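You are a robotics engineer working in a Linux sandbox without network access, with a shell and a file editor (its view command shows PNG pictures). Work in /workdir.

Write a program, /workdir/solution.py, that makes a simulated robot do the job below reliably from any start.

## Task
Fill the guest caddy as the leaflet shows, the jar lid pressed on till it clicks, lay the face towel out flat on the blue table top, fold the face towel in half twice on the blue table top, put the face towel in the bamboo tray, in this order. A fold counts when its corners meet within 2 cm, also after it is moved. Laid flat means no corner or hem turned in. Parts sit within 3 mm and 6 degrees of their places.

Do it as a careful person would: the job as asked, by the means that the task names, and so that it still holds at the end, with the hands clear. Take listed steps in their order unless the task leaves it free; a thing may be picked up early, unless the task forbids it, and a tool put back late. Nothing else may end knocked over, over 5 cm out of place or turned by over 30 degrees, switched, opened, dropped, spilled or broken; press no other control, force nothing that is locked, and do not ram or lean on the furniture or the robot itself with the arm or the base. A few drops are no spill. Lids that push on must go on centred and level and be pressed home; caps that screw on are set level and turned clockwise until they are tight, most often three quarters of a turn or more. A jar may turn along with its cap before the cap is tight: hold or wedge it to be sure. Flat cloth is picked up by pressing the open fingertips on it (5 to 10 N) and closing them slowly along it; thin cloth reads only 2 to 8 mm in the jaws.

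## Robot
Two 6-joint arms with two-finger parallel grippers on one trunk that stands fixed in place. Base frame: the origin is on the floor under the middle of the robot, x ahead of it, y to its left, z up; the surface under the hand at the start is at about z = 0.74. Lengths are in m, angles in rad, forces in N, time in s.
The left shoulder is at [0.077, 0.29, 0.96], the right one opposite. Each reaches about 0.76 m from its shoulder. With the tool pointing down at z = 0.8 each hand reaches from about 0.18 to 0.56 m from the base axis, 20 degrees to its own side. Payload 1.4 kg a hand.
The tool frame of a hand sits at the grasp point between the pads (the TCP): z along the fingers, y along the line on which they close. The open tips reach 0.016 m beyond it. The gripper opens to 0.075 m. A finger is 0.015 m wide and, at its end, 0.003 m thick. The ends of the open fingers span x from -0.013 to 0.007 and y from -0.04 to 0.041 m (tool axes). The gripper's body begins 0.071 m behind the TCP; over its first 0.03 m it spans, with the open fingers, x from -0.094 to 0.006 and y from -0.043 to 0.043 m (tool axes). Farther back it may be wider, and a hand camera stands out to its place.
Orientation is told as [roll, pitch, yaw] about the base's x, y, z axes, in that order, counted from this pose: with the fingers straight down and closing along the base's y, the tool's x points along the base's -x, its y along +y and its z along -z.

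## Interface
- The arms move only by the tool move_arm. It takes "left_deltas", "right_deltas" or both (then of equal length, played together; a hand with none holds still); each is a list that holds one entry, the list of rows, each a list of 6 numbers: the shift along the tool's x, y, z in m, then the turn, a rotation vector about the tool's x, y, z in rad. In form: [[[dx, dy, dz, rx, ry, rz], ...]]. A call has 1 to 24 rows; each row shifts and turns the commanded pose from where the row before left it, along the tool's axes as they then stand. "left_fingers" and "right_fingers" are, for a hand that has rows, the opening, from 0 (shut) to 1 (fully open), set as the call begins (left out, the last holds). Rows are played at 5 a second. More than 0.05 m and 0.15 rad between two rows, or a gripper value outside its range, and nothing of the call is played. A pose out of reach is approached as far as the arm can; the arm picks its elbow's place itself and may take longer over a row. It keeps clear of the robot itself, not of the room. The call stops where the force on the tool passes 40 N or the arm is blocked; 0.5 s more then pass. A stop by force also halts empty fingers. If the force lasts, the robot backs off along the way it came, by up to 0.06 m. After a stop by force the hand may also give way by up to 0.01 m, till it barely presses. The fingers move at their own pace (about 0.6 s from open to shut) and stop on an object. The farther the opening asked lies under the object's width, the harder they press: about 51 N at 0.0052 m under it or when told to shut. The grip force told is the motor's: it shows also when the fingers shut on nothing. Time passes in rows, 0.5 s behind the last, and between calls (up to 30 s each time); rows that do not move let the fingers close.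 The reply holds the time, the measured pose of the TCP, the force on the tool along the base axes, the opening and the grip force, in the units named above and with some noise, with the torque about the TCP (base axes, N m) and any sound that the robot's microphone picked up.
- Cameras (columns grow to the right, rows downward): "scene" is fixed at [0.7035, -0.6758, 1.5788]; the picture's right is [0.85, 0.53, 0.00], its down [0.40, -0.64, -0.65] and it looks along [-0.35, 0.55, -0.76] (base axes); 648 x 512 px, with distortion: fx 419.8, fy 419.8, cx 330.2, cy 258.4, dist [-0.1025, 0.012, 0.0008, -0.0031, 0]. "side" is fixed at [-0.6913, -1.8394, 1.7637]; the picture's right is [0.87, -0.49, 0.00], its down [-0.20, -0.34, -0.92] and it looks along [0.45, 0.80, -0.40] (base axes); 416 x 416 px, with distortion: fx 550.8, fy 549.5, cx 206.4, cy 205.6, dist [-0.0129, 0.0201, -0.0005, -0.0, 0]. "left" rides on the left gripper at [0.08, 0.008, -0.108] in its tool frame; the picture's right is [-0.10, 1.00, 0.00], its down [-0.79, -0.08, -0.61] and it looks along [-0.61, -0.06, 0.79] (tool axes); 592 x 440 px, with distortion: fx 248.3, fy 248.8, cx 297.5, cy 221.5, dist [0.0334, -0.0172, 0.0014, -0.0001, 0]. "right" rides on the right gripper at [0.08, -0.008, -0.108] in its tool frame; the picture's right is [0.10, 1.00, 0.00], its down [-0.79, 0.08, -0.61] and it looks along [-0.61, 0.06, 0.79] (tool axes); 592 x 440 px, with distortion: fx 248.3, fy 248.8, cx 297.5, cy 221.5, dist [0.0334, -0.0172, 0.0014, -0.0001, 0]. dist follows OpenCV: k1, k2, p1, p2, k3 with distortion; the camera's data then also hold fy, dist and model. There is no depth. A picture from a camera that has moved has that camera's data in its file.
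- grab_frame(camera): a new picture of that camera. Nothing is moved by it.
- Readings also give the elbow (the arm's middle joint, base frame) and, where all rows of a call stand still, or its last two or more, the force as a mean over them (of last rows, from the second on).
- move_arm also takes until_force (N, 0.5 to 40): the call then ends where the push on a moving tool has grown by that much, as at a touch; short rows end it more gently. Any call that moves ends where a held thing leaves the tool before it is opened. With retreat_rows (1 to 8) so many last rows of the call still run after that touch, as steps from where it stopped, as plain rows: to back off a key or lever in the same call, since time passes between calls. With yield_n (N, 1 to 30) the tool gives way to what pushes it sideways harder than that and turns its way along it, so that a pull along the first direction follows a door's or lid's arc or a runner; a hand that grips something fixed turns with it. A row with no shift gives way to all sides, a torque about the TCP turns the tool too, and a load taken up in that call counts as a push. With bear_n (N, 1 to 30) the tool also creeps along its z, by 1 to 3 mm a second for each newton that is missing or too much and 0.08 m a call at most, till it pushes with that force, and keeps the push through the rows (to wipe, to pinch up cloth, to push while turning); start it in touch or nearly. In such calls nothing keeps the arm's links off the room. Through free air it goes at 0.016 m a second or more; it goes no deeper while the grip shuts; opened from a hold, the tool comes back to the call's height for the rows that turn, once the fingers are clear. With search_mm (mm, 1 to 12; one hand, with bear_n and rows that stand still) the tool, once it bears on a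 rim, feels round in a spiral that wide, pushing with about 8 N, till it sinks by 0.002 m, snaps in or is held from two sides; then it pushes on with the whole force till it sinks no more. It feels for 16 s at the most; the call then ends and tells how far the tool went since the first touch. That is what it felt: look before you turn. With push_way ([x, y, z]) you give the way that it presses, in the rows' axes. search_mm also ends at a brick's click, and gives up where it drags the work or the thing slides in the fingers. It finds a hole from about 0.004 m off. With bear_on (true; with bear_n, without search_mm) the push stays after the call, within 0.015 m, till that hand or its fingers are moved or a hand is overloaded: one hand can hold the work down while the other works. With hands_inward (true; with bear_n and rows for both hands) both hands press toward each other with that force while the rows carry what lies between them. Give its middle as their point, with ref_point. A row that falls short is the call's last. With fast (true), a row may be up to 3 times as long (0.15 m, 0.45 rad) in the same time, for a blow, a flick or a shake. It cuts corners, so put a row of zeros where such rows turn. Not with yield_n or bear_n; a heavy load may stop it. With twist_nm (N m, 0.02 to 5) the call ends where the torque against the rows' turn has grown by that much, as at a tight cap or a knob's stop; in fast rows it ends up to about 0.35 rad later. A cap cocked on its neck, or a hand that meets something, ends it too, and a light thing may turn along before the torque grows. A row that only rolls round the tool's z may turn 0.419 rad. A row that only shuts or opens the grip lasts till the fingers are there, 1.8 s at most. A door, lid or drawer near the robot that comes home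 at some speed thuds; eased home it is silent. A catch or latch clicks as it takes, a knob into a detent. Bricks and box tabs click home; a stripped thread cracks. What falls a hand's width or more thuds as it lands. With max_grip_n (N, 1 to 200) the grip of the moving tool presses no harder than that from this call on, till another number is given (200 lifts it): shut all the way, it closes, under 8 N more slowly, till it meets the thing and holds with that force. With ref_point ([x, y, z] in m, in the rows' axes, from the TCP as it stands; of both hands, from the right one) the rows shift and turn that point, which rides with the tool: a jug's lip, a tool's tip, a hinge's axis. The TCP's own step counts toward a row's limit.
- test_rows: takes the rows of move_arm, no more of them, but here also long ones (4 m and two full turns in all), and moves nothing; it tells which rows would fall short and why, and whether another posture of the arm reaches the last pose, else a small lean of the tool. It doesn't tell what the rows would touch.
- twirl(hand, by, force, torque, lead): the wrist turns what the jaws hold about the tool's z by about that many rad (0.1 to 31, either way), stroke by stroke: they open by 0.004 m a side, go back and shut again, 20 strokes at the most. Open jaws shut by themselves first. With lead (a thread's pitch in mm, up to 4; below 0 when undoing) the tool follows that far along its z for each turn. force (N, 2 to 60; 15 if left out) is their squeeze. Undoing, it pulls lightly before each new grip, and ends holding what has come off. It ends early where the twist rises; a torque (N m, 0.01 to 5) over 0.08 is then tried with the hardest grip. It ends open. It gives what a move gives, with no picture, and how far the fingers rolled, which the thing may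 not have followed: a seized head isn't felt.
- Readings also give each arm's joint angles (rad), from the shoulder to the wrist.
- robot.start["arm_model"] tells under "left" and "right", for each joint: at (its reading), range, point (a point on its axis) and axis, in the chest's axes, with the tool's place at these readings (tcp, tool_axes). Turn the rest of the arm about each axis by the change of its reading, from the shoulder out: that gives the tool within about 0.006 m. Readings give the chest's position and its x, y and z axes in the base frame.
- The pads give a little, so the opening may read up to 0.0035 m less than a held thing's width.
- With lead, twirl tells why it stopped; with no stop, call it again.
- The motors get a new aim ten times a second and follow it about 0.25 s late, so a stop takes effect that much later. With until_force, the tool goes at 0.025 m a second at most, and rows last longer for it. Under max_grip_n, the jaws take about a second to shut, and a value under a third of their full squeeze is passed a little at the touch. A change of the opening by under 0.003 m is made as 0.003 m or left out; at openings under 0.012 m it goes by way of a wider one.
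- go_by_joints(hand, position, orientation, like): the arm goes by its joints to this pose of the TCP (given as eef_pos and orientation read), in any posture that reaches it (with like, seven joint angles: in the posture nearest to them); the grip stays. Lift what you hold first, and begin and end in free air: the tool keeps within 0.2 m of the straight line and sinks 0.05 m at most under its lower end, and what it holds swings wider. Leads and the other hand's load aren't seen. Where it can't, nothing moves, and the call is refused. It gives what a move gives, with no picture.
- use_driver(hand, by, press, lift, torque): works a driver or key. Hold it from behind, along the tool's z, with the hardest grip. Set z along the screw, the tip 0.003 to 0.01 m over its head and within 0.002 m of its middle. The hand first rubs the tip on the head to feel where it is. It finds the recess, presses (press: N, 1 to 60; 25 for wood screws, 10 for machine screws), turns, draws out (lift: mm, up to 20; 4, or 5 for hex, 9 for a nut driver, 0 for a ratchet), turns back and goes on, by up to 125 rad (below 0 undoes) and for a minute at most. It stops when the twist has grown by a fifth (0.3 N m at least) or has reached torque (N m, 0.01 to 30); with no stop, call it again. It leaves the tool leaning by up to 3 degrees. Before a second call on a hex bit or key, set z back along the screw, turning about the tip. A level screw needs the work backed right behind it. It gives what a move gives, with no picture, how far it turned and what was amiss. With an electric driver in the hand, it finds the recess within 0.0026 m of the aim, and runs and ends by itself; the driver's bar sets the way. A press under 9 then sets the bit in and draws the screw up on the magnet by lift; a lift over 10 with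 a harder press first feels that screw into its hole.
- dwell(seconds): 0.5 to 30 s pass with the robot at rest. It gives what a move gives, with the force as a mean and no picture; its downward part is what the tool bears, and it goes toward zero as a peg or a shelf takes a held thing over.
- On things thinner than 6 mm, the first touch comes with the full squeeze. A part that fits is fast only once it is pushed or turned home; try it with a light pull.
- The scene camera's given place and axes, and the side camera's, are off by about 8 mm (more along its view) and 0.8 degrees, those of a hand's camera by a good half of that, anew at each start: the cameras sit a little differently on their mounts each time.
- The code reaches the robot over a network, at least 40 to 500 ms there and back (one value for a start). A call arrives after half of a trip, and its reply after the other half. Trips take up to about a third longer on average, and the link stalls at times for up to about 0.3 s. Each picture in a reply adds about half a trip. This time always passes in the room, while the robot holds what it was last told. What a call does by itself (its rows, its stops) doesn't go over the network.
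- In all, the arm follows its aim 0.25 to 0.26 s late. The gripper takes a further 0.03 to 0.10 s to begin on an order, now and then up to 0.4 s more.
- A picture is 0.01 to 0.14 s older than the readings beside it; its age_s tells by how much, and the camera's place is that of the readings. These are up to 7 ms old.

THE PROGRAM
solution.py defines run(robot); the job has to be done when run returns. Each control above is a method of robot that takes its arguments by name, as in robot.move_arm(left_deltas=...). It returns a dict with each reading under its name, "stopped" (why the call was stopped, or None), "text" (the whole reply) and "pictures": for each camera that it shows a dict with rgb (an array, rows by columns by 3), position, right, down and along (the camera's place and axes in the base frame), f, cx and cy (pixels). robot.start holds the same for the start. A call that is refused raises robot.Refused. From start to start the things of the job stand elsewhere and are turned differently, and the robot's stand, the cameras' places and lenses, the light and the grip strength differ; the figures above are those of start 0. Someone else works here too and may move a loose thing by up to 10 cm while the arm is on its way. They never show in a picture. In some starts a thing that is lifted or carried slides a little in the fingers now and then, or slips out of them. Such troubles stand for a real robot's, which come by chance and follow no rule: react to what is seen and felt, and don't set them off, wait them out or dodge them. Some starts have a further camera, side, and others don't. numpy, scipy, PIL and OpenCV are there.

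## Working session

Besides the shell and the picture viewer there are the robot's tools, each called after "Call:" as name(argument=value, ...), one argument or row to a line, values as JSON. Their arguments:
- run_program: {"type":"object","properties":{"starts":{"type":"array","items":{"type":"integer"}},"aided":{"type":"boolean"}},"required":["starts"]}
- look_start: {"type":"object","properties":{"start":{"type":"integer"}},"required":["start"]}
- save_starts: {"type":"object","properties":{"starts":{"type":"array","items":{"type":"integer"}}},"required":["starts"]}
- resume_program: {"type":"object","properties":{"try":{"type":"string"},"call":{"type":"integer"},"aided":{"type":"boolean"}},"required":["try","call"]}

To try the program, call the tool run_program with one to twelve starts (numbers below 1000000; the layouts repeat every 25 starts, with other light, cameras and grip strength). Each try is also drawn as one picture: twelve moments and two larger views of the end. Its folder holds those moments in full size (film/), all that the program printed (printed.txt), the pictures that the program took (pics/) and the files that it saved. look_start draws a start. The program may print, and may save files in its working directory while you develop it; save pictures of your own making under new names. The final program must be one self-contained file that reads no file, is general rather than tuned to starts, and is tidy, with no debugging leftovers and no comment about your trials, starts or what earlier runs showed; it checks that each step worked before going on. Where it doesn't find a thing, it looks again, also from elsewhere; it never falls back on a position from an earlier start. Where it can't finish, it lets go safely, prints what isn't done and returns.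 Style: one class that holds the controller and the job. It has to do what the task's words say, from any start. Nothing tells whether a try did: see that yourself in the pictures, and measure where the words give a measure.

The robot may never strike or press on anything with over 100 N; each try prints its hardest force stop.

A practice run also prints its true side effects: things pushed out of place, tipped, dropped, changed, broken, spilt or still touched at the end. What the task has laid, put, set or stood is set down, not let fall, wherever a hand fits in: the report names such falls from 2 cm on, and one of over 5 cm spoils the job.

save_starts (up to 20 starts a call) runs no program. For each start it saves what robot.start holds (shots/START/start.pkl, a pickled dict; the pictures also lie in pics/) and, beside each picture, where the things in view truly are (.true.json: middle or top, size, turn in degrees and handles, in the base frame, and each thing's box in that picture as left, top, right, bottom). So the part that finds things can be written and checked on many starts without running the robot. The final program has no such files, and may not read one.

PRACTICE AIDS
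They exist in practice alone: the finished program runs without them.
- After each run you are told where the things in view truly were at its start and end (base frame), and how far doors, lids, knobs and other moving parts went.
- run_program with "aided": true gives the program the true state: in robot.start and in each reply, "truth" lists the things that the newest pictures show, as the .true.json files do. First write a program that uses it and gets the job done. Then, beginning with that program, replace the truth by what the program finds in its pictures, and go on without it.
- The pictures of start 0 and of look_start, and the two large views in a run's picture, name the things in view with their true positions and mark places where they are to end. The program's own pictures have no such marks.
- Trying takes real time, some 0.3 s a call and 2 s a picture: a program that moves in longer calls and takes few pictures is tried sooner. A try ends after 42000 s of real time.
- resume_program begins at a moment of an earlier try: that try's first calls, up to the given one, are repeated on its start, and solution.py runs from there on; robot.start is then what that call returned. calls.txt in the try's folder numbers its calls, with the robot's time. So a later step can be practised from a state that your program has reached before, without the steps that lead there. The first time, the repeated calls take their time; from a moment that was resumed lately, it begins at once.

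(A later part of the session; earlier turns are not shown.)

View /workdir/view/a.png

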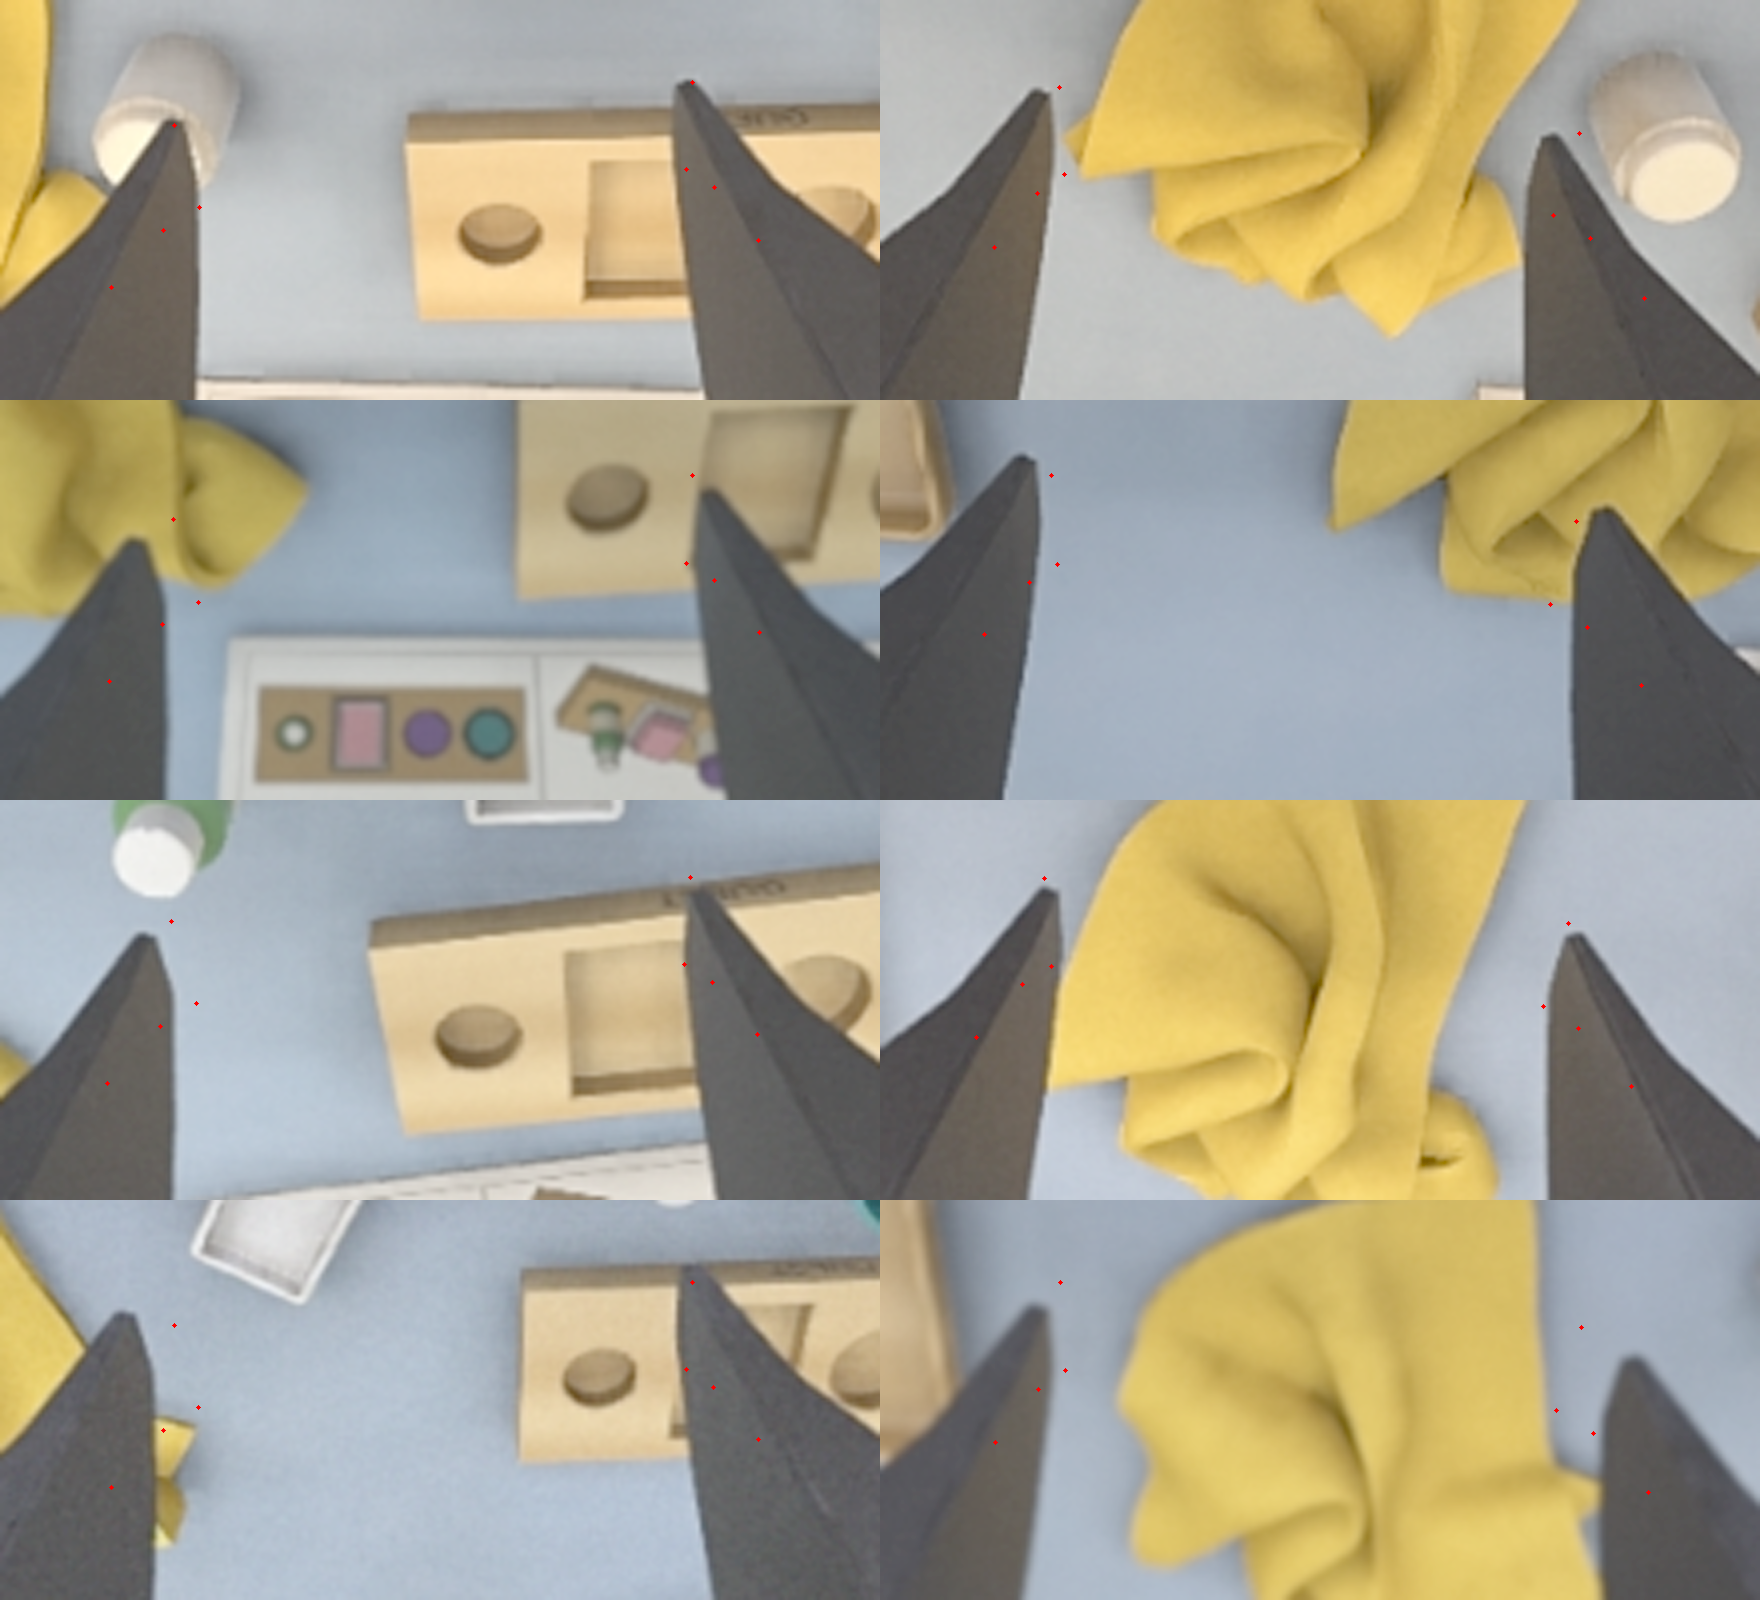

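```bash
cd /workdir; mkdir -p src; cat > src/00_head.py <<'E'
"""Fills the guest caddy, then lays the face towel flat, folds it twice and puts it in the tray.

All poses are in the base frame.  The arms' readings and the cameras' mounts are a few degrees
off, so one Kalman filter learns their errors from the outlines of the caddy and the tray; each
grasp and each insertion is then aimed from a picture taken just before it.
"""
from types import SimpleNamespace as Record

import cv2
import numpy as np
from scipy.spatial.transform import Rotation

TABLE = 0.74
UP = np.array([0.0, 0.0, 1.0])
HANDS = ("left", "right")
SIDE = {"left": 1.0, "right": -1.0}
E
cat > src/10_geom.py <<'E'


# ---------------------------------------------------------------------------- geometry

DOWN = np.diag([-1.0, 1.0, -1.0])


def rot(vector):
    return cv2.Rodrigues(np.array(vector, float))[0]


def rotvec(matrix):
    return Rotation.from_matrix(matrix).as_rotvec()


def yawed(angle):
    return rot([0.0, 0.0, angle])


def tool_axes(yaw=0.0, pitch=0.0, roll=0.0):
    """Axes of a hand that faces the way of yaw and whose fingers lean ahead by pitch."""
    return yawed(yaw) @ rot([0.0, -pitch, 0.0]) @ rot([roll, 0.0, 0.0]) @ DOWN


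def heading(vector):
    return float(np.arctan2(vector[1], vector[0]))


def wrap(angle, period=2 * np.pi):
    return (angle + period / 2) % period - period / 2


def norm(vector):
    return np.linalg.norm(vector, axis=-1)


def unit(vector):
    return vector / np.maximum(norm(vector), 1e-12)[..., None]


def skew(v):
    return np.array([[0.0, -v[2], v[1]], [v[2], 0.0, -v[0]], [-v[1], v[0], 0.0]])


def at(xy, z):
    return np.array([xy[0], xy[1], z], float)


def turned_left(xy):
    return np.stack([-xy[..., 1], xy[..., 0]], -1)


def ring(half_x, half_y, corner, z, count=32):
    """Points round a rectangle with rounded corners; a circle where all three sizes agree."""
    angles = (np.arange(count) + 0.5) * 2 * np.pi / count
    way = np.column_stack([np.cos(angles), np.sin(angles)])
    xy = np.sign(way) * [half_x - corner, half_y - corner] + corner * way
    return np.column_stack([xy, np.full(count, z)])


def circle(radius, z):
    return ring(radius, radius, radius, z)


def resampled(points, step, closed=True):
    """Evenly spread points along a polyline, and its direction at each."""
    ends = np.roll(points, -1, 0) if closed else points[1:]
    starts = points[:len(ends)]
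    lengths = norm(ends - starts)
    run = np.concatenate([[0.0], np.cumsum(lengths)])
    where = np.arange(step / 2, run[-1], step)
    i = np.searchsorted(run, where, side="right") - 1
    ways = unit(ends - starts)[i]
    return starts[i] + ways * (where - run[i])[:, None], ways


def chain(model, chest):
    """The arm's six joints as lines in the base frame."""
    used = [i for i, axis in enumerate(model["axis"]) if any(axis)]
    return Record(
        used=used, zero=np.array(model["at"])[used], limits=np.array(model["range"])[used],
        points=np.array(model["point"])[used] + chest, axes=unit(np.array(model["axis"])[used]),
        tcp=np.array(model["tcp"]) + chest, tool=rot(rotvec(np.array(model["tool_axes"]).T)))


def forward(arm, q):
    """TCP, tool axes, joint points and joint axes at the angles q."""
    turn, shift = np.eye(3), np.zeros(3)
    points, axes = np.empty((6, 3)), np.empty((6, 3))
    for i in range(6):
        points[i], axes[i] = turn @ arm.points[i] + shift, turn @ arm.axes[i]
        turn = turn @ rot(arm.axes[i] * (q[i] - arm.zero[i]))
        shift = points[i] - turn @ arm.points[i]
    return turn @ arm.tcp + shift, turn @ arm.tool, points, axes


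def jacobian(tcp, points, axes):
    """Turn and shift of the TCP (six rows) for each joint (six columns)."""
    return np.vstack([axes.T, np.cross(axes, tcp - points).T])


def inverse(arm, p, axes, q, margin=0.0):
    """Joint angles for a pose, starting from q, and by how much they miss it."""
    weight = np.array([0.3, 0.3, 0.3, 1.0, 1.0, 1.0])
    low, high = arm.limits[:, 0] + margin, arm.limits[:, 1] - margin
    miss = np.inf
    for _ in range(40):
        tcp, tool, points, lines = forward(arm, q)
        error = weight * np.concatenate([cv2.Rodrigues(axes @ tool.T)[0].ravel(), p - tcp])
        before, miss = miss, norm(error)
        if miss < 5e-5 or abs(before - miss) < 1e-3 * miss:
            break
        slope = weight[:, None] * jacobian(tcp, points, lines)
        step = np.linalg.solve(slope.T @ slope + 1e-4 * np.eye(6), slope.T @ error)
        q = np.clip(q + step * min(1.0, 0.5 / np.abs(step).max()), low, high)
    return q, miss
E
cat > src/20_shapes.py <<'E'


# ---------------------------------------------------------------------------- the things

# Colours as log(red / green) and log(blue / green), counted from the table's, with their spread.
COLOURS = {
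    "table": (0.0, 0.0, 0.075, 0.075), "white": (0.125, -0.16, 0.09, 0.11),
    "wood": (0.3, -0.53, 0.17, 0.24), "towel": (0.32, -1.15, 0.25, 0.33),
    "pink": (0.45, -0.04, 0.19, 0.16), "purple": (0.38, 0.38, 0.22, 0.22),
    "teal": (-0.65, -0.09, 0.42, 0.17), "green": (-0.28, -0.54, 0.22, 0.27),
}


def shape(colours, bodies, size, lines=(), period=None):
    """A thing as convex bodies (their corners), with edges that are bright on their left side.

    size is half its length along x and y, and its height; period is the least turn that
    leaves it looking the same, or None for a round thing.
    """
    edges = [resampled(line, 0.004) for line in lines] or [(np.empty((0, 3)), np.empty((0, 3)))]
    return Record(colours=colours, bodies=[np.vstack(body) for body in bodies], period=period,
                  size=np.array(size), edges=np.vstack([e[0] for e in edges]),
                  ways=np.vstack([e[1] for e in edges]))


# Where each part belongs: along the caddy's y, and the height of its foot over the table.
SEATS = {"dish": (-0.0315, 0.008), "soap": (-0.0315, 0.022), "jar": (0.0335, 0.008),
         "lid": (0.0335, 0.050), "bottle": (-0.0945, 0.008), "mug": (0.0935, 0.008)}
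RECESSES = {"dish": (0.0367, 0.0267, 0.0005), "jar": (0.0226,) * 3, "bottle": (0.0167,) * 3,
            "mug": (0.0247,) * 3}
SHAPES = {
    "caddy": shape(["wood"], [[ring(0.048, 0.13, 0.0, z, 4) for z in (0.0, 0.022)]],
                   (0.048, 0.13, 0.022), period=2 * np.pi,
                   lines=[ring(0.048, 0.13, 0.0, 0.022, 4)]
                   + [ring(*size, 0.0205)[::-1] + [0, SEATS[part][0], 0]
                      for part, size in RECESSES.items()]),
    "tray": shape(["wood"], [[ring(0.105, 0.105, 0.012, 0.021), ring(0.103, 0.103, 0.012, 0.0)]],
                  (0.105, 0.105, 0.022), period=np.pi / 2),
    "leaflet": shape(["white", "wood", "pink", "purple", "teal", "green"],
                     [[[[x, y, z] for x, z in ((-0.096, 0.0), (0.096, 0.265))
                        for y in (-0.21, 0.21)]]], (0.096, 0.21, 0.265), period=2 * np.pi),
    "dish": shape(["white"], [[ring(0.036, 0.026, 0.003, z, 16) for z in (0.001, 0.0255)]],
                  (0.036, 0.026, 0.026), period=np.pi),
    "soap": shape(["pink"], [[ring(0.028 - d, 0.0185 - d, 0.005 - d, z, 16) for d, z in
                              ((0.003, 0.0), (0.0, 0.004), (0.0, 0.018), (0.003, 0.022))]],
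                  (0.028, 0.0185, 0.022), period=np.pi),
    "jar": shape(["white"], [[circle(0.0218, 0.001), circle(0.0218, 0.043)],
                             [circle(0.0195, 0.043), circle(0.0195, 0.054)]],
                 (0.022, 0.022, 0.054)),
    "lid": shape(["purple"], [[circle(0.023, 0.0), circle(0.023, 0.015)]], (0.023, 0.023, 0.015)),
    "bottle": shape(["green", "white"], [[circle(0.0158, 0.0), circle(0.0158, 0.066)],
                                         [circle(0.01, 0.07), circle(0.01, 0.089)]],
                    (0.016, 0.016, 0.089)),
    "mug": shape(["teal"], [[circle(0.024, 0.0), circle(0.027, 0.085)]], (0.027, 0.027, 0.085)),
}

# The open finger on the side of +y as its camera sees it: up the back, over the tip, down the pad.
FINGER_LINE = np.array([
    [0.007, 0.0535, -0.024], [0.007, 0.0480, -0.014], [0.007, 0.0445, -0.004],
    [0.007, 0.0425, 0.006], [0.007, 0.0405, 0.016], [0.007, 0.0375, 0.016],
    [-0.003, 0.0375, 0.016], [-0.013, 0.0375, 0.008], [-0.033, 0.0375, -0.010]])
E
cat > src/30_vision.py <<'E'


# ---------------------------------------------------------------------------- pictures

def make_view(picture):
    """A picture with its lens and its camera's place; axes holds right, down and along as rows."""
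    axes = np.array([picture["right"], picture["down"], picture["along"]], float)
    matrix = np.array([[picture["f"], 0.0, picture["cx"]],
                       [0.0, picture.get("fy", picture["f"]), picture["cy"]], [0.0, 0.0, 1.0]])
    return Record(rgb=np.asarray(picture["rgb"], np.float32), matrix=matrix,
                  dist=np.array(picture.get("dist", np.zeros(5)), float),
                  place=np.array(picture["position"], float), axes=rot(rotvec(axes)), masks={})


def project(view, points):
    local = (points - view.place) @ view.axes.T
    depth = np.maximum(local[..., 2], 1e-3)
    x, y = local[..., 0] / depth, local[..., 1] / depth
    k1, k2, p1, p2, k3 = view.dist
    r2 = np.minimum(x * x + y * y, 2.6)
    radial = 1 + r2 * (k1 + r2 * (k2 + r2 * k3))
    xy = np.stack([x * radial + 2 * p1 * x * y + p2 * (r2 + 2 * x * x),
                   y * radial + 2 * p2 * x * y + p1 * (r2 + 2 * y * y)], -1)
    return np.clip(xy, -8, 8) * np.diag(view.matrix)[:2] + view.matrix[:2, 2]


def on_plane(view, pixels, z):
    """Where the rays through the pixels meet the level z."""
    xy = cv2.undistortPoints(np.array(pixels, float).reshape(-1, 1, 2), view.matrix, view.dist)
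    rays = np.column_stack([xy[:, 0], np.ones(len(xy))]) @ view.axes
    return view.place + rays * ((z - view.place[2]) / np.minimum(rays[:, 2:], -1e-3))


def sample(image, pixels, outside=0.0):
    """The image at the given places, an array of shape (n, 2) or (n, m, 2)."""
    pixels = np.asarray(pixels, np.float32)
    grid = pixels.reshape(len(pixels), -1, 2)
    values = cv2.remap(image, grid[..., 0], grid[..., 1], cv2.INTER_LINEAR,
                       borderMode=cv2.BORDER_CONSTANT, borderValue=(outside,) * 3)
    return values.reshape(pixels.shape[:-1] + image.shape[2:])


def in_picture(view, pixels, border=3):
    size = np.array(view.rgb.shape[1::-1])
    return ((pixels >= border) & (pixels < size - border)).all(-1)


def table_colour(view):
    """The colour of the table top in this picture, or None where too little of it shows."""
    grid = np.mgrid[0.3:0.6:0.006, -0.45:0.5:0.006].reshape(2, -1).T
    pixels = project(view, np.column_stack([grid, np.full(len(grid), TABLE)]))
    pixels = pixels[in_picture(view, pixels)]
    if len(pixels) < 300:
        return None
    colours = sample(cv2.blur(view.rgb, (3, 3)), pixels) + 4
    chroma = np.log(colours[:, [0, 2]] / colours[:, [1]])
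    bluish = (chroma[:, 1] - chroma[:, 0] > -0.08) & (chroma[:, 0] > -0.35) \
        & (chroma[:, 0] < 0.12) & (chroma[:, 1] < 0.25) & (colours[:, 1] > 75)
    if bluish.sum() < max(250, 0.3 * len(pixels)):
        return None
    middle = np.median(chroma[bluish], 0)
    return np.median(colours[bluish & (norm(chroma - middle) < 0.06)], 0)


def balance(view, table):
    """Gives the view its colours as counted from the table's, and marks the robot's dark parts."""
    logs = np.log((cv2.GaussianBlur(view.rgb, (0, 0), 0.9) + 4) / table.astype(np.float32))
    view.red, view.blue = logs[..., 0] - logs[..., 1], logs[..., 2] - logs[..., 1]
    view.light = logs[..., 1]
    grey = (np.abs(view.red - 0.1) < 0.2) & (np.abs(view.blue + 0.12) < 0.22)
    dark = (grey & (view.light < -0.75)).astype(np.uint8)
    view.dark = cv2.morphologyEx(dark, cv2.MORPH_OPEN, np.ones((3, 3), np.uint8))


def colour_mask(view, colours):
    """How well each pixel agrees with one of the colours, from 0 to 1."""
    for colour in colours:
        if colour not in view.masks:
            red, blue, red_spread, blue_spread = COLOURS[colour]
            far = ((view.red - red) / red_spread) ** 2 + ((view.blue - blue) / blue_spread) ** 2
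            view.masks[colour] = ((1 - view.dark) / (1 + far ** 3)).astype(np.float32)
    return np.maximum.reduce([view.masks[colour] for colour in colours])


def draw_shape(canvas, view, name, p, axes, corner=(0, 0)):
    for body in SHAPES[name].bodies:
        hull = cv2.convexHull((project(view, body @ axes.T + p) - corner).astype(np.float32))
        cv2.fillConvexPoly(canvas, np.round(hull * 8).astype(np.int32), 1, shift=3)


def hidden_by(view, things, grow=3):
    """Mask of the robot's dark parts and of the things, each given as (name, place, axes)."""
    canvas = view.dark.copy()
    for name, p, axes in things:
        draw_shape(canvas, view, name, p, axes)
    return cv2.dilate(canvas, np.ones((2 * grow + 1,) * 2, np.uint8))


def overlap(view, name, mask, hidden, p, axes):
    """How well the thing at this pose covers the mask (1 at best), and how much of it shows."""
    pixels = project(view, np.vstack(SHAPES[name].bodies) @ axes.T + p)
    low, high = np.floor(pixels.min(0)).astype(int) - 6, np.ceil(pixels.max(0)).astype(int) + 7
    first, last = np.maximum(low, 0), np.minimum(high, mask.shape[::-1])
    if (last - first < 8).any():
        return -1.0, 0.0
    canvas = np.zeros((last - first)[::-1], np.uint8)
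    draw_shape(canvas, view, name, p, axes, first)
    window = np.s_[first[1]:last[1], first[0]:last[0]]
    free = 1 - hidden[window]
    inside = (canvas & free).astype(bool)
    around = (cv2.dilate(canvas, np.ones((9, 9), np.uint8)) & free).astype(bool) & ~inside
    area = cv2.contourArea(cv2.convexHull(pixels.astype(np.float32)))
    shown = inside.sum() / max(area, canvas.sum(), 1.0)
    if shown < 0.3 or around.sum() < 10:
        return -1.0, shown
    return float(mask[window][inside].mean() - mask[window][around].mean()), shown


def locate(view, name, seeds, hidden, z=TABLE):
    """The upright pose near one of the seeds (x, y, yaw) at which the thing fits best."""
    mask = colour_mask(view, SHAPES[name].colours)
    lever = SHAPES[name].size[:2].max()
    moves = np.diag([1.0, 1.0, 1.0 / lever])[:3 if SHAPES[name].period else 2]

    def score(pose):
        value, shown = overlap(view, name, mask, hidden, at(pose, z), yawed(pose[2]))
        return value - 0.3 * max(0.0, 0.8 - shown)

    def climb(value, pose, steps):
        for step in steps:
            for _ in range(8):
                tries = [pose + sign * step * move for move in moves for sign in (1, -1)]
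                values = [score(other) for other in tries]
                if max(values) <= value:
                    break
                value, pose = max(values), tries[int(np.argmax(values))]
        return value, pose

    found = sorted(((score(seed), seed) for seed in np.array(seeds, float)), key=lambda f: -f[0])
    found = [climb(*f, (0.012, 0.006)) for f in found[:4] if f[0] > -0.9]
    if not found:
        return None
    value, pose = climb(*max(found, key=lambda f: f[0]), (0.003, 0.0015))
    return Record(p=at(pose, z), axes=yawed(pose[2]), score=value)


def blob_seeds(view, name, hidden, allowed):
    """Poses worth trying for a thing: the thick spots of its colour at allowed places."""
    model = SHAPES[name]
    mask = (colour_mask(view, model.colours[:1]) > 0.5) & (hidden == 0)
    mask = cv2.morphologyEx(mask.astype(np.uint8), cv2.MORPH_OPEN, np.ones((3, 3), np.uint8))
    count, _, stats, middles = cv2.connectedComponentsWithStats(mask)
    pixels = [middles[i] for i in range(1, count) if stats[i, cv2.CC_STAT_AREA] > 25]
    depth = cv2.distanceTransform(mask, cv2.DIST_L2, 3)
    peaks = np.argwhere((depth > 3) & (depth >= cv2.dilate(depth, np.ones((13, 13)))))[:, ::-1]
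    pixels += list(peaks[np.unique(peaks // 8, axis=0, return_index=True)[1]])
    if not pixels:
        return []
    yaws = np.arange(0.0, min(model.period, np.pi), np.pi / 8) if model.period else [0.0]
    places = on_plane(view, pixels, TABLE + model.size[2] / 2)
    return [(x, y, yaw) for x, y, _ in places if allowed(x, y) for yaw in yaws]


def outline(view, name, p, axes):
    """Points on the thing's outline in this view, with the outward way at each in the picture."""
    bodies = [body @ axes.T + p for body in SHAPES[name].bodies]
    flats = [project(view, body).astype(np.float32) for body in bodies]
    orders = [cv2.convexHull(flat, returnPoints=False).ravel() for flat in flats]
    step = max(0.002, 2.5 * norm(p - view.place) / view.matrix[0, 0])
    points, normals = [], []
    for body, order in zip(bodies, orders):
        where, ways = resampled(body[order], step)
        pixels = project(view, where)
        keep = np.ones(len(where), bool)
        for flat, other in zip(flats, orders):
            if other is not order:
                keep &= [cv2.pointPolygonTest(flat[other], tuple(u), True) < -2 for u in pixels]
        points.append(where[keep])
        normals.append(-turned_left(unit(project(view, where + 1e-4 * ways) - pixels))[keep])
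    return np.vstack(points), np.vstack(normals)


def bright_edges(view, name, p, axes):
    """Like outline, for the thing's inner edges; of a recess only the walls that face the view."""
    points, ways = SHAPES[name].edges @ axes.T + p, SHAPES[name].ways @ axes.T
    outward = np.cross(ways, axes[:, 2])
    sight = view.place - points
    facing = (sight * outward).sum(1) > 0.15 * (sight @ axes[:, 2])
    rim = (np.abs(SHAPES[name].edges[:, :2]) > SHAPES[name].size[:2] - 1e-4).any(1)
    points, ways = points[facing | rim], ways[facing | rim]
    return points, turned_left(unit(project(view, points + 1e-4 * ways) - project(view, points)))


def find_edges(view, pixels, normals, reach, mask, hidden):
    """How far along each normal the edge lies, and a weight for it.

    With a mask the edge is where that colour ends; without, where the brightness drops.
    """
    steps = np.arange(-reach - 3, reach + 3.01, 0.5)
    line = pixels[:, None] + steps[:, None] * normals[:, None]
    aside = turned_left(normals)[:, None]
    colours = sum(sample(view.rgb, line + shift * aside) for shift in (-1, 0, 1)) / 3
    drop = (colours[:, 4:-8] + colours[:, 5:-7] - colours[:, 7:-5] - colours[:, 8:-4]) / 2
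    if mask is None:
        strength = (drop[..., 0] - 0.3 * drop[..., 2]) / 25
    else:
        share = sample(mask, line)
        ending = np.clip(share[:, :-12] - 0.8 * share[:, 12:], 0, 1)
        strength = ending * norm(drop) / 30 if reach <= 3 else share[:, 3:-9] - share[:, 9:-3]
    steps = steps[6:-6]
    best = np.argmax((strength * (1 - 0.3 * (steps / reach) ** 2))[:, 1:-1], 1) + 1
    a, b, c = (strength[np.arange(len(best)), best + i] for i in (-1, 0, 1))
    offsets = steps[best] + 0.5 * np.clip(0.5 * (a - c) / np.minimum(a - 2 * b + c, -1e-9), -1, 1)
    found = pixels + offsets[:, None] * normals
    shown = in_picture(view, found) & (sample(hidden, found, 1) == 0)
    return offsets, np.clip(1.5 * b - 0.15, 0, 1) * shown, shown


def fit_edges(view, edges_at, p, axes, spread, reaches, hidden, start=None):
    """Turns and shifts a thing till its edges lie on the picture's.

    edges_at(p, axes, reach) lists (points, normals, mask).  spread is the covariance of the turn
    about p and the shift, as known before; start is a nearer pose to begin from.
    """
    prior = np.linalg.inv(spread)
    twist = np.zeros(6) if start is None else \
        np.concatenate([rotvec(start.axes @ axes.T), start.p - p])
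    for reach in reaches:
        here, turned = p + twist[3:], rot(twist[:3]) @ axes
        groups = []
        for points, normals, mask in edges_at(here, turned, reach):
            if len(points):
                pixels = project(view, points)
                moved = [np.cross(e, points - here) for e in np.eye(3)] + list(np.eye(3))
                slope = np.column_stack([
                    ((project(view, points + 1e-5 * m) - pixels) * normals).sum(1) / 1e-5
                    for m in moved])
                groups.append((slope, *find_edges(view, pixels, normals, reach, mask, hidden)))
        slope, offsets, weights, shown = (np.concatenate(g) for g in zip(*groups))
        step, noise = np.zeros(6), 0.8 + 0.35 * (reach - 2)
        for scale in (1.0, 0.6, 0.4, 0.3, 0.3):
            trust = weights / (1 + ((offsets - slope @ step) / (scale * reach)) ** 2) ** 2
            information = prior + slope.T @ (slope * trust[:, None]) / noise ** 2
            step = np.linalg.solve(information,
                                   slope.T @ (trust * offsets) / noise ** 2 - prior @ twist)
        twist = twist + step
    agree = (weights > 0.2) & (np.abs(offsets - slope @ step) < 0.8)
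    return Record(p=p + twist[3:], axes=rot(twist[:3]) @ axes, twist=twist,
                  spread=np.linalg.inv(information), count=int(agree.sum()),
                  share=agree.sum() / max(shown.sum(), 1))


def fit_thing(view, name, p, axes, spread, hidden, start=None, reaches=(7, 4, 3, 2, 2)):
    mask = colour_mask(view, SHAPES[name].colours)

    def edges_at(here, turned, reach):
        if len(SHAPES[name].edges) and reach <= 3:
            return [(*bright_edges(view, name, here, turned), None)]
        return [(*outline(view, name, here, turned), mask)]

    return fit_edges(view, edges_at, p, axes, spread, reaches, hidden, start)


def fit_fingers(view, tcp, axes):
    """The pose of the open hand as its own camera sees it."""
    mask = cv2.GaussianBlur(view.dark.astype(np.float32), (0, 0), 0.7)
    fingers = [resampled(line, 0.0012, closed=False)
               for line in (FINGER_LINE, FINGER_LINE[::-1] * [1, -1, 1])]
    where, ways = (np.vstack(part) for part in zip(*fingers))

    def edges_at(here, turned, reach):
        points = where @ turned.T + here
        along = project(view, points + 1e-4 * ways @ turned.T) - project(view, points)
        return [(points, turned_left(unit(along)), mask)]

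    spread = np.diag([0.008] * 3 + [0.008] * 3) ** 2
    return fit_edges(view, edges_at, tcp, axes, spread, (22, 14, 8, 4, 3, 2, 2),
                     np.zeros_like(view.dark))
E
cat > dev/lib.py <<'E'
import glob,sys,pickle,json,os,time
sys.path.insert(0,'/workdir/dev')
for _f in sorted(glob.glob('/workdir/src/*.py')): exec(compile(open(_f).read(),_f,'exec'))
from cam import load, truth
from montage import montage
np.set_printoptions(precision=2,suppress=True,linewidth=200)
NAMES={'soap dish':'dish','guest soap':'soap','balm jar':'jar','jar lid':'lid','lotion bottle':'bottle','tooth mug':'mug','guest caddy':'caddy','bamboo tray':'tray','leaflet':'leaflet'}
def rpy(o): return Rotation.from_euler('xyz',o).as_matrix()@DOWN
def bgr(v): return np.ascontiguousarray(np.clip(v['rgb'] if isinstance(v,dict) else v.rgb,0,255).astype(np.uint8)[...,::-1])
def true_pose(t):
    return np.array([t['centre'][0],t['centre'][1],t['foot_top_z'][0]]),yawed(np.radians(t['yaw']+90))
def big(v,s=3): return cv2.resize(bgr(v),None,fx=s,fy=s,interpolation=cv2.INTER_CUBIC)
def dots(o,uv,s=3,col=(0,0,255),r=1):
    for a in np.reshape(uv,(-1,2)):
        if np.abs(a).max()<5000: cv2.circle(o,tuple(((a+0.5)*s-0.5).round().astype(int).tolist()),r,col,-1)
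E
cat > dev/t_fing.py <<'E'
from lib import *
import lib
V=[]
for s in range(40):
    d=load(s)
    for c in HANDS:
        v=make_view(d['pictures'][c]); tb=table_colour(v)
        if tb is None: print('no table',s,c); continue
        balance(v,tb); V.append((s,c,v,np.array(d[c+'_eef_pos']),rpy(d[c+'_orientation'])))
for it in range(6):
    T=[];RES=[];W=[]
    for s,c,v,p,R in V:
        f=fit_fingers(v,p,R); T.append(np.r_[R.T@f.twist[:3]*57.3,R.T@f.twist[3:]*1000,f.share])
        mask=cv2.GaussianBlur(v.dark.astype(np.float32),(0,0),0.7)
        # residual and slope wrt the free model numbers
        def pts(L):
            o=[]
            for line in (L,L[::-1]*[1,-1,1]):
                t=np.linspace(0.1,0.9,5)[None,:,None]; o.append((line[:-1,None]*(1-t)+line[1:,None]*t).reshape(-1,3))
            return np.vstack(o)@f.axes.T+f.p
        L=lib.FINGER_LINE; u=project(v,pts(L)); n=turned_left(unit(np.gradient(u.reshape(-1,5,2),axis=1))).reshape(-1,2)
        off,w,_=find_edges(v,u,n,3,mask,0*v.dark)
        J=[]
        for i in range(len(L)):
            for a in range(3):
                L2=L.copy(); L2[i,a]+=1e-5; J.append(((project(v,pts(L2))-u)*n).sum(1)/1e-5)
        RES.append(off);W.append((np.array(J).T,w/(1+off**2)))
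    T=np.array(T); print(it,'mean',T.mean(0),'sd',T.std(0),'min share',T[:,6].min())
    J=np.vstack([a for a,b in W]); w=np.concatenate([b for a,b in W]); r=np.concatenate(RES)
    sd=np.full((len(L),3),1e-6); sd[:5,1]=1e-3; sd[4:6,0]=3e-4; sd[5:,1]=2e-5;sd[6:,0]=2e-3; sd[7:,1]=1e-4
    d=np.linalg.solve(J.T@(J*w[:,None])/80+np.diag(1/sd.ravel()**2),J.T@(w*r)/80)
    L+=d.reshape(-1,3)
print(np.array2string(L,precision=4,separator=', '))
print(np.sort(T[:,6])[:10])
ims=[]
for k in list(np.argsort(T[:,6])[:2])+[0,1]:
    s,c,v,p,R=V[k]; f=fit_fingers(v,p,R); o=big(v,4)
    for sg in(1,-1): dots(o,project(v,resampled(L*[1,sg,1],0.0012,False)[0]@f.axes.T+f.p),4)
    ims.append(o[660:1060,760:1640])
montage(ims,2,'view/a.png')
E
cd /workdir; python3 dev/t_fing.py
```

```text
0 mean [-0.    0.64 -0.01 -0.82 -0.18 -5.24  0.59] sd [0.18 0.14 0.13 3.73 3.   4.73 0.04] min share 0.33544303797468356
1 mean [ 0.    0.46  0.   -0.91 -0.17 -5.03  0.69] sd [0.22 0.15 0.13 3.76 3.01 4.72 0.04] min share 0.37341772151898733
2 mean [-0.    0.27  0.01 -0.93 -0.17 -5.02  0.74] sd [0.23 0.17 0.13 3.77 3.01 4.74 0.04] min share 0.5064102564102564
3 mean [-0.    0.12  0.   -0.94 -0.18 -5.06  0.81] sd [0.23 0.18 0.12 3.77 3.01 4.76 0.04] min share 0.5454545454545454
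4 mean [ 0.01  0.08  0.02 -0.95 -0.17 -5.01  0.83] sd [0.23 0.18 0.13 3.77 3.01 4.76 0.04] min share 0.551948051948052
5 mean [ 0.01  0.07  0.02 -0.97 -0.17 -4.91  0.84] sd [0.24 0.19 0.14 3.77 3.02 4.75 0.04] min share 0.5844155844155844
[[ 0.007 ,  0.0523, -0.024 ],
 [ 0.007 ,  0.0478, -0.014 ],
 [ 0.007 ,  0.0444, -0.004 ],
 [ 0.007 ,  0.0428,  0.006 ],
 [ 0.008 ,  0.0401,  0.016 ],
 [ 0.0082,  0.0375,  0.016 ],
 [-0.006 ,  0.0375,  0.016 ],
 [-0.0136,  0.0375,  0.008 ],
 [-0.0265,  0.0376, -0.01  ]]
[0.58 0.69 0.78 0.79 0.79 0.81 0.81 0.81 0.82 0.82]
```

```bash
cd /workdir && ls -la . src dev view runs && wc -l src/*.py dev/*.py
```

```text
.:
total 48
drwxr-xr-x  9 agent agent 4096 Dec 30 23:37 .
drwxr-xr-x 22 root  root  4096 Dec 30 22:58 ..
drwxr-xr-x  2 agent agent 4096 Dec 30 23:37 dev
drwxr-xr-x  2 agent agent 4096 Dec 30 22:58 pics
drwxr-xr-x  9 agent agent 4096 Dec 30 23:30 runs
drwxr-xr-x 42 agent agent 4096 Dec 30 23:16 shots
-rw-r--r--  1 agent agent 4544 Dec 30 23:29 solution.py
drwxr-xr-x  2 agent agent 4096 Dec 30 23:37 src
drwxr-xr-x  3 agent agent 4096 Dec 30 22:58 start0
drwxr-xr-x  2 agent agent 4096 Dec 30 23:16 view

dev:
total 53456
drwxr-xr-x 2 agent agent     4096 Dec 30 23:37 .
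drwxr-xr-x 9 agent agent     4096 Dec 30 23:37 ..
-rw-r--r-- 1 agent agent     1726 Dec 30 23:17 base.py
-rw-r--r-- 1 agent agent      866 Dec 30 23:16 cam.py
-rw-r--r-- 1 agent agent     2161 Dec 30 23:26 colstat.py
-rw-r--r-- 1 agent agent     1557 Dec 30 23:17 e1.py
-rw-r--r-- 1 agent agent     2600 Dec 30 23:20 e2.py
-rw-r--r-- 1 agent agent     2818 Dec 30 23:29 e3.py
-rw-r--r-- 1 agent agent     1731 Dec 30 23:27 errm.py
-rw-r--r-- 1 agent agent 54676374 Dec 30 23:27 fits.pkl
-rw-r--r-- 1 agent agent      198 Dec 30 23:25 ld.py
-rw-r--r-- 1 agent agent     1044 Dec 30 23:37 lib.py
-rw-r--r-- 1 agent agent      923 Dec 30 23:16 montage.py
-rw-r--r-- 1 agent agent     1961 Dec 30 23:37 t_fing.py
-rw-r--r-- 1 agent agent     5321 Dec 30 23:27 v0.py

runs:
total 36
drwxr-xr-x 9 agent agent 4096 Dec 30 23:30 .
drwxr-xr-x 9 agent agent 4096 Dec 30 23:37 ..
drwxr-xr-x 4 agent agent 4096 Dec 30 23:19 003_start0
drwxr-xr-x 4 agent agent 4096 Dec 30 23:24 004_start0
drwxr-xr-x 4 agent agent 4096 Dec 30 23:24 004_start13
drwxr-xr-x 4 agent agent 4096 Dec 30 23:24 004_start17
drwxr-xr-x 4 agent agent 4096 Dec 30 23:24 004_start8
drwxr-xr-x 4 agent agent 4096 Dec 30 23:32 005_start12
drwxr-xr-x 4 agent agent 4096 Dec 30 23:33 005_start9

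src:
total 36
drwxr-xr-x 2 agent agent  4096 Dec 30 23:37 .
drwxr-xr-x 9 agent agent  4096 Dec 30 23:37 ..
-rw-r--r-- 1 agent agent   596 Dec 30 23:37 00_head.py
-rw-r--r-- 1 agent agent  3933 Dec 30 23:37 10_geom.py
-rw-r--r-- 1 agent agent  3645 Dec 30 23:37 20_shapes.py
-rw-r--r-- 1 agent agent 13904 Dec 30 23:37 30_vision.py

view:
total 5448
drwxr-xr-x 2 agent agent    4096 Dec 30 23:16 .
drwxr-xr-x 9 agent agent    4096 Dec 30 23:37 ..
-rw-r--r-- 1 agent agent 1211811 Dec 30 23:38 a.png
-rw-r--r-- 1 agent agent 1170494 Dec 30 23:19 b.png
-rw-r--r-- 1 agent agent 3186262 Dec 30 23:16 c.png
   16 src/00_head.py
  116 src/10_geom.py
   61 src/20_shapes.py
  278 src/30_vision.py
   38 dev/base.py
   19 dev/cam.py
   34 dev/colstat.py
   33 dev/e1.py
   38 dev/e2.py
   47 dev/e3.py
   25 dev/errm.py
    3 dev/ld.py
   15 dev/lib.py
   18 dev/montage.py
   40 dev/t_fing.py
   87 dev/v0.py
  868 total
```

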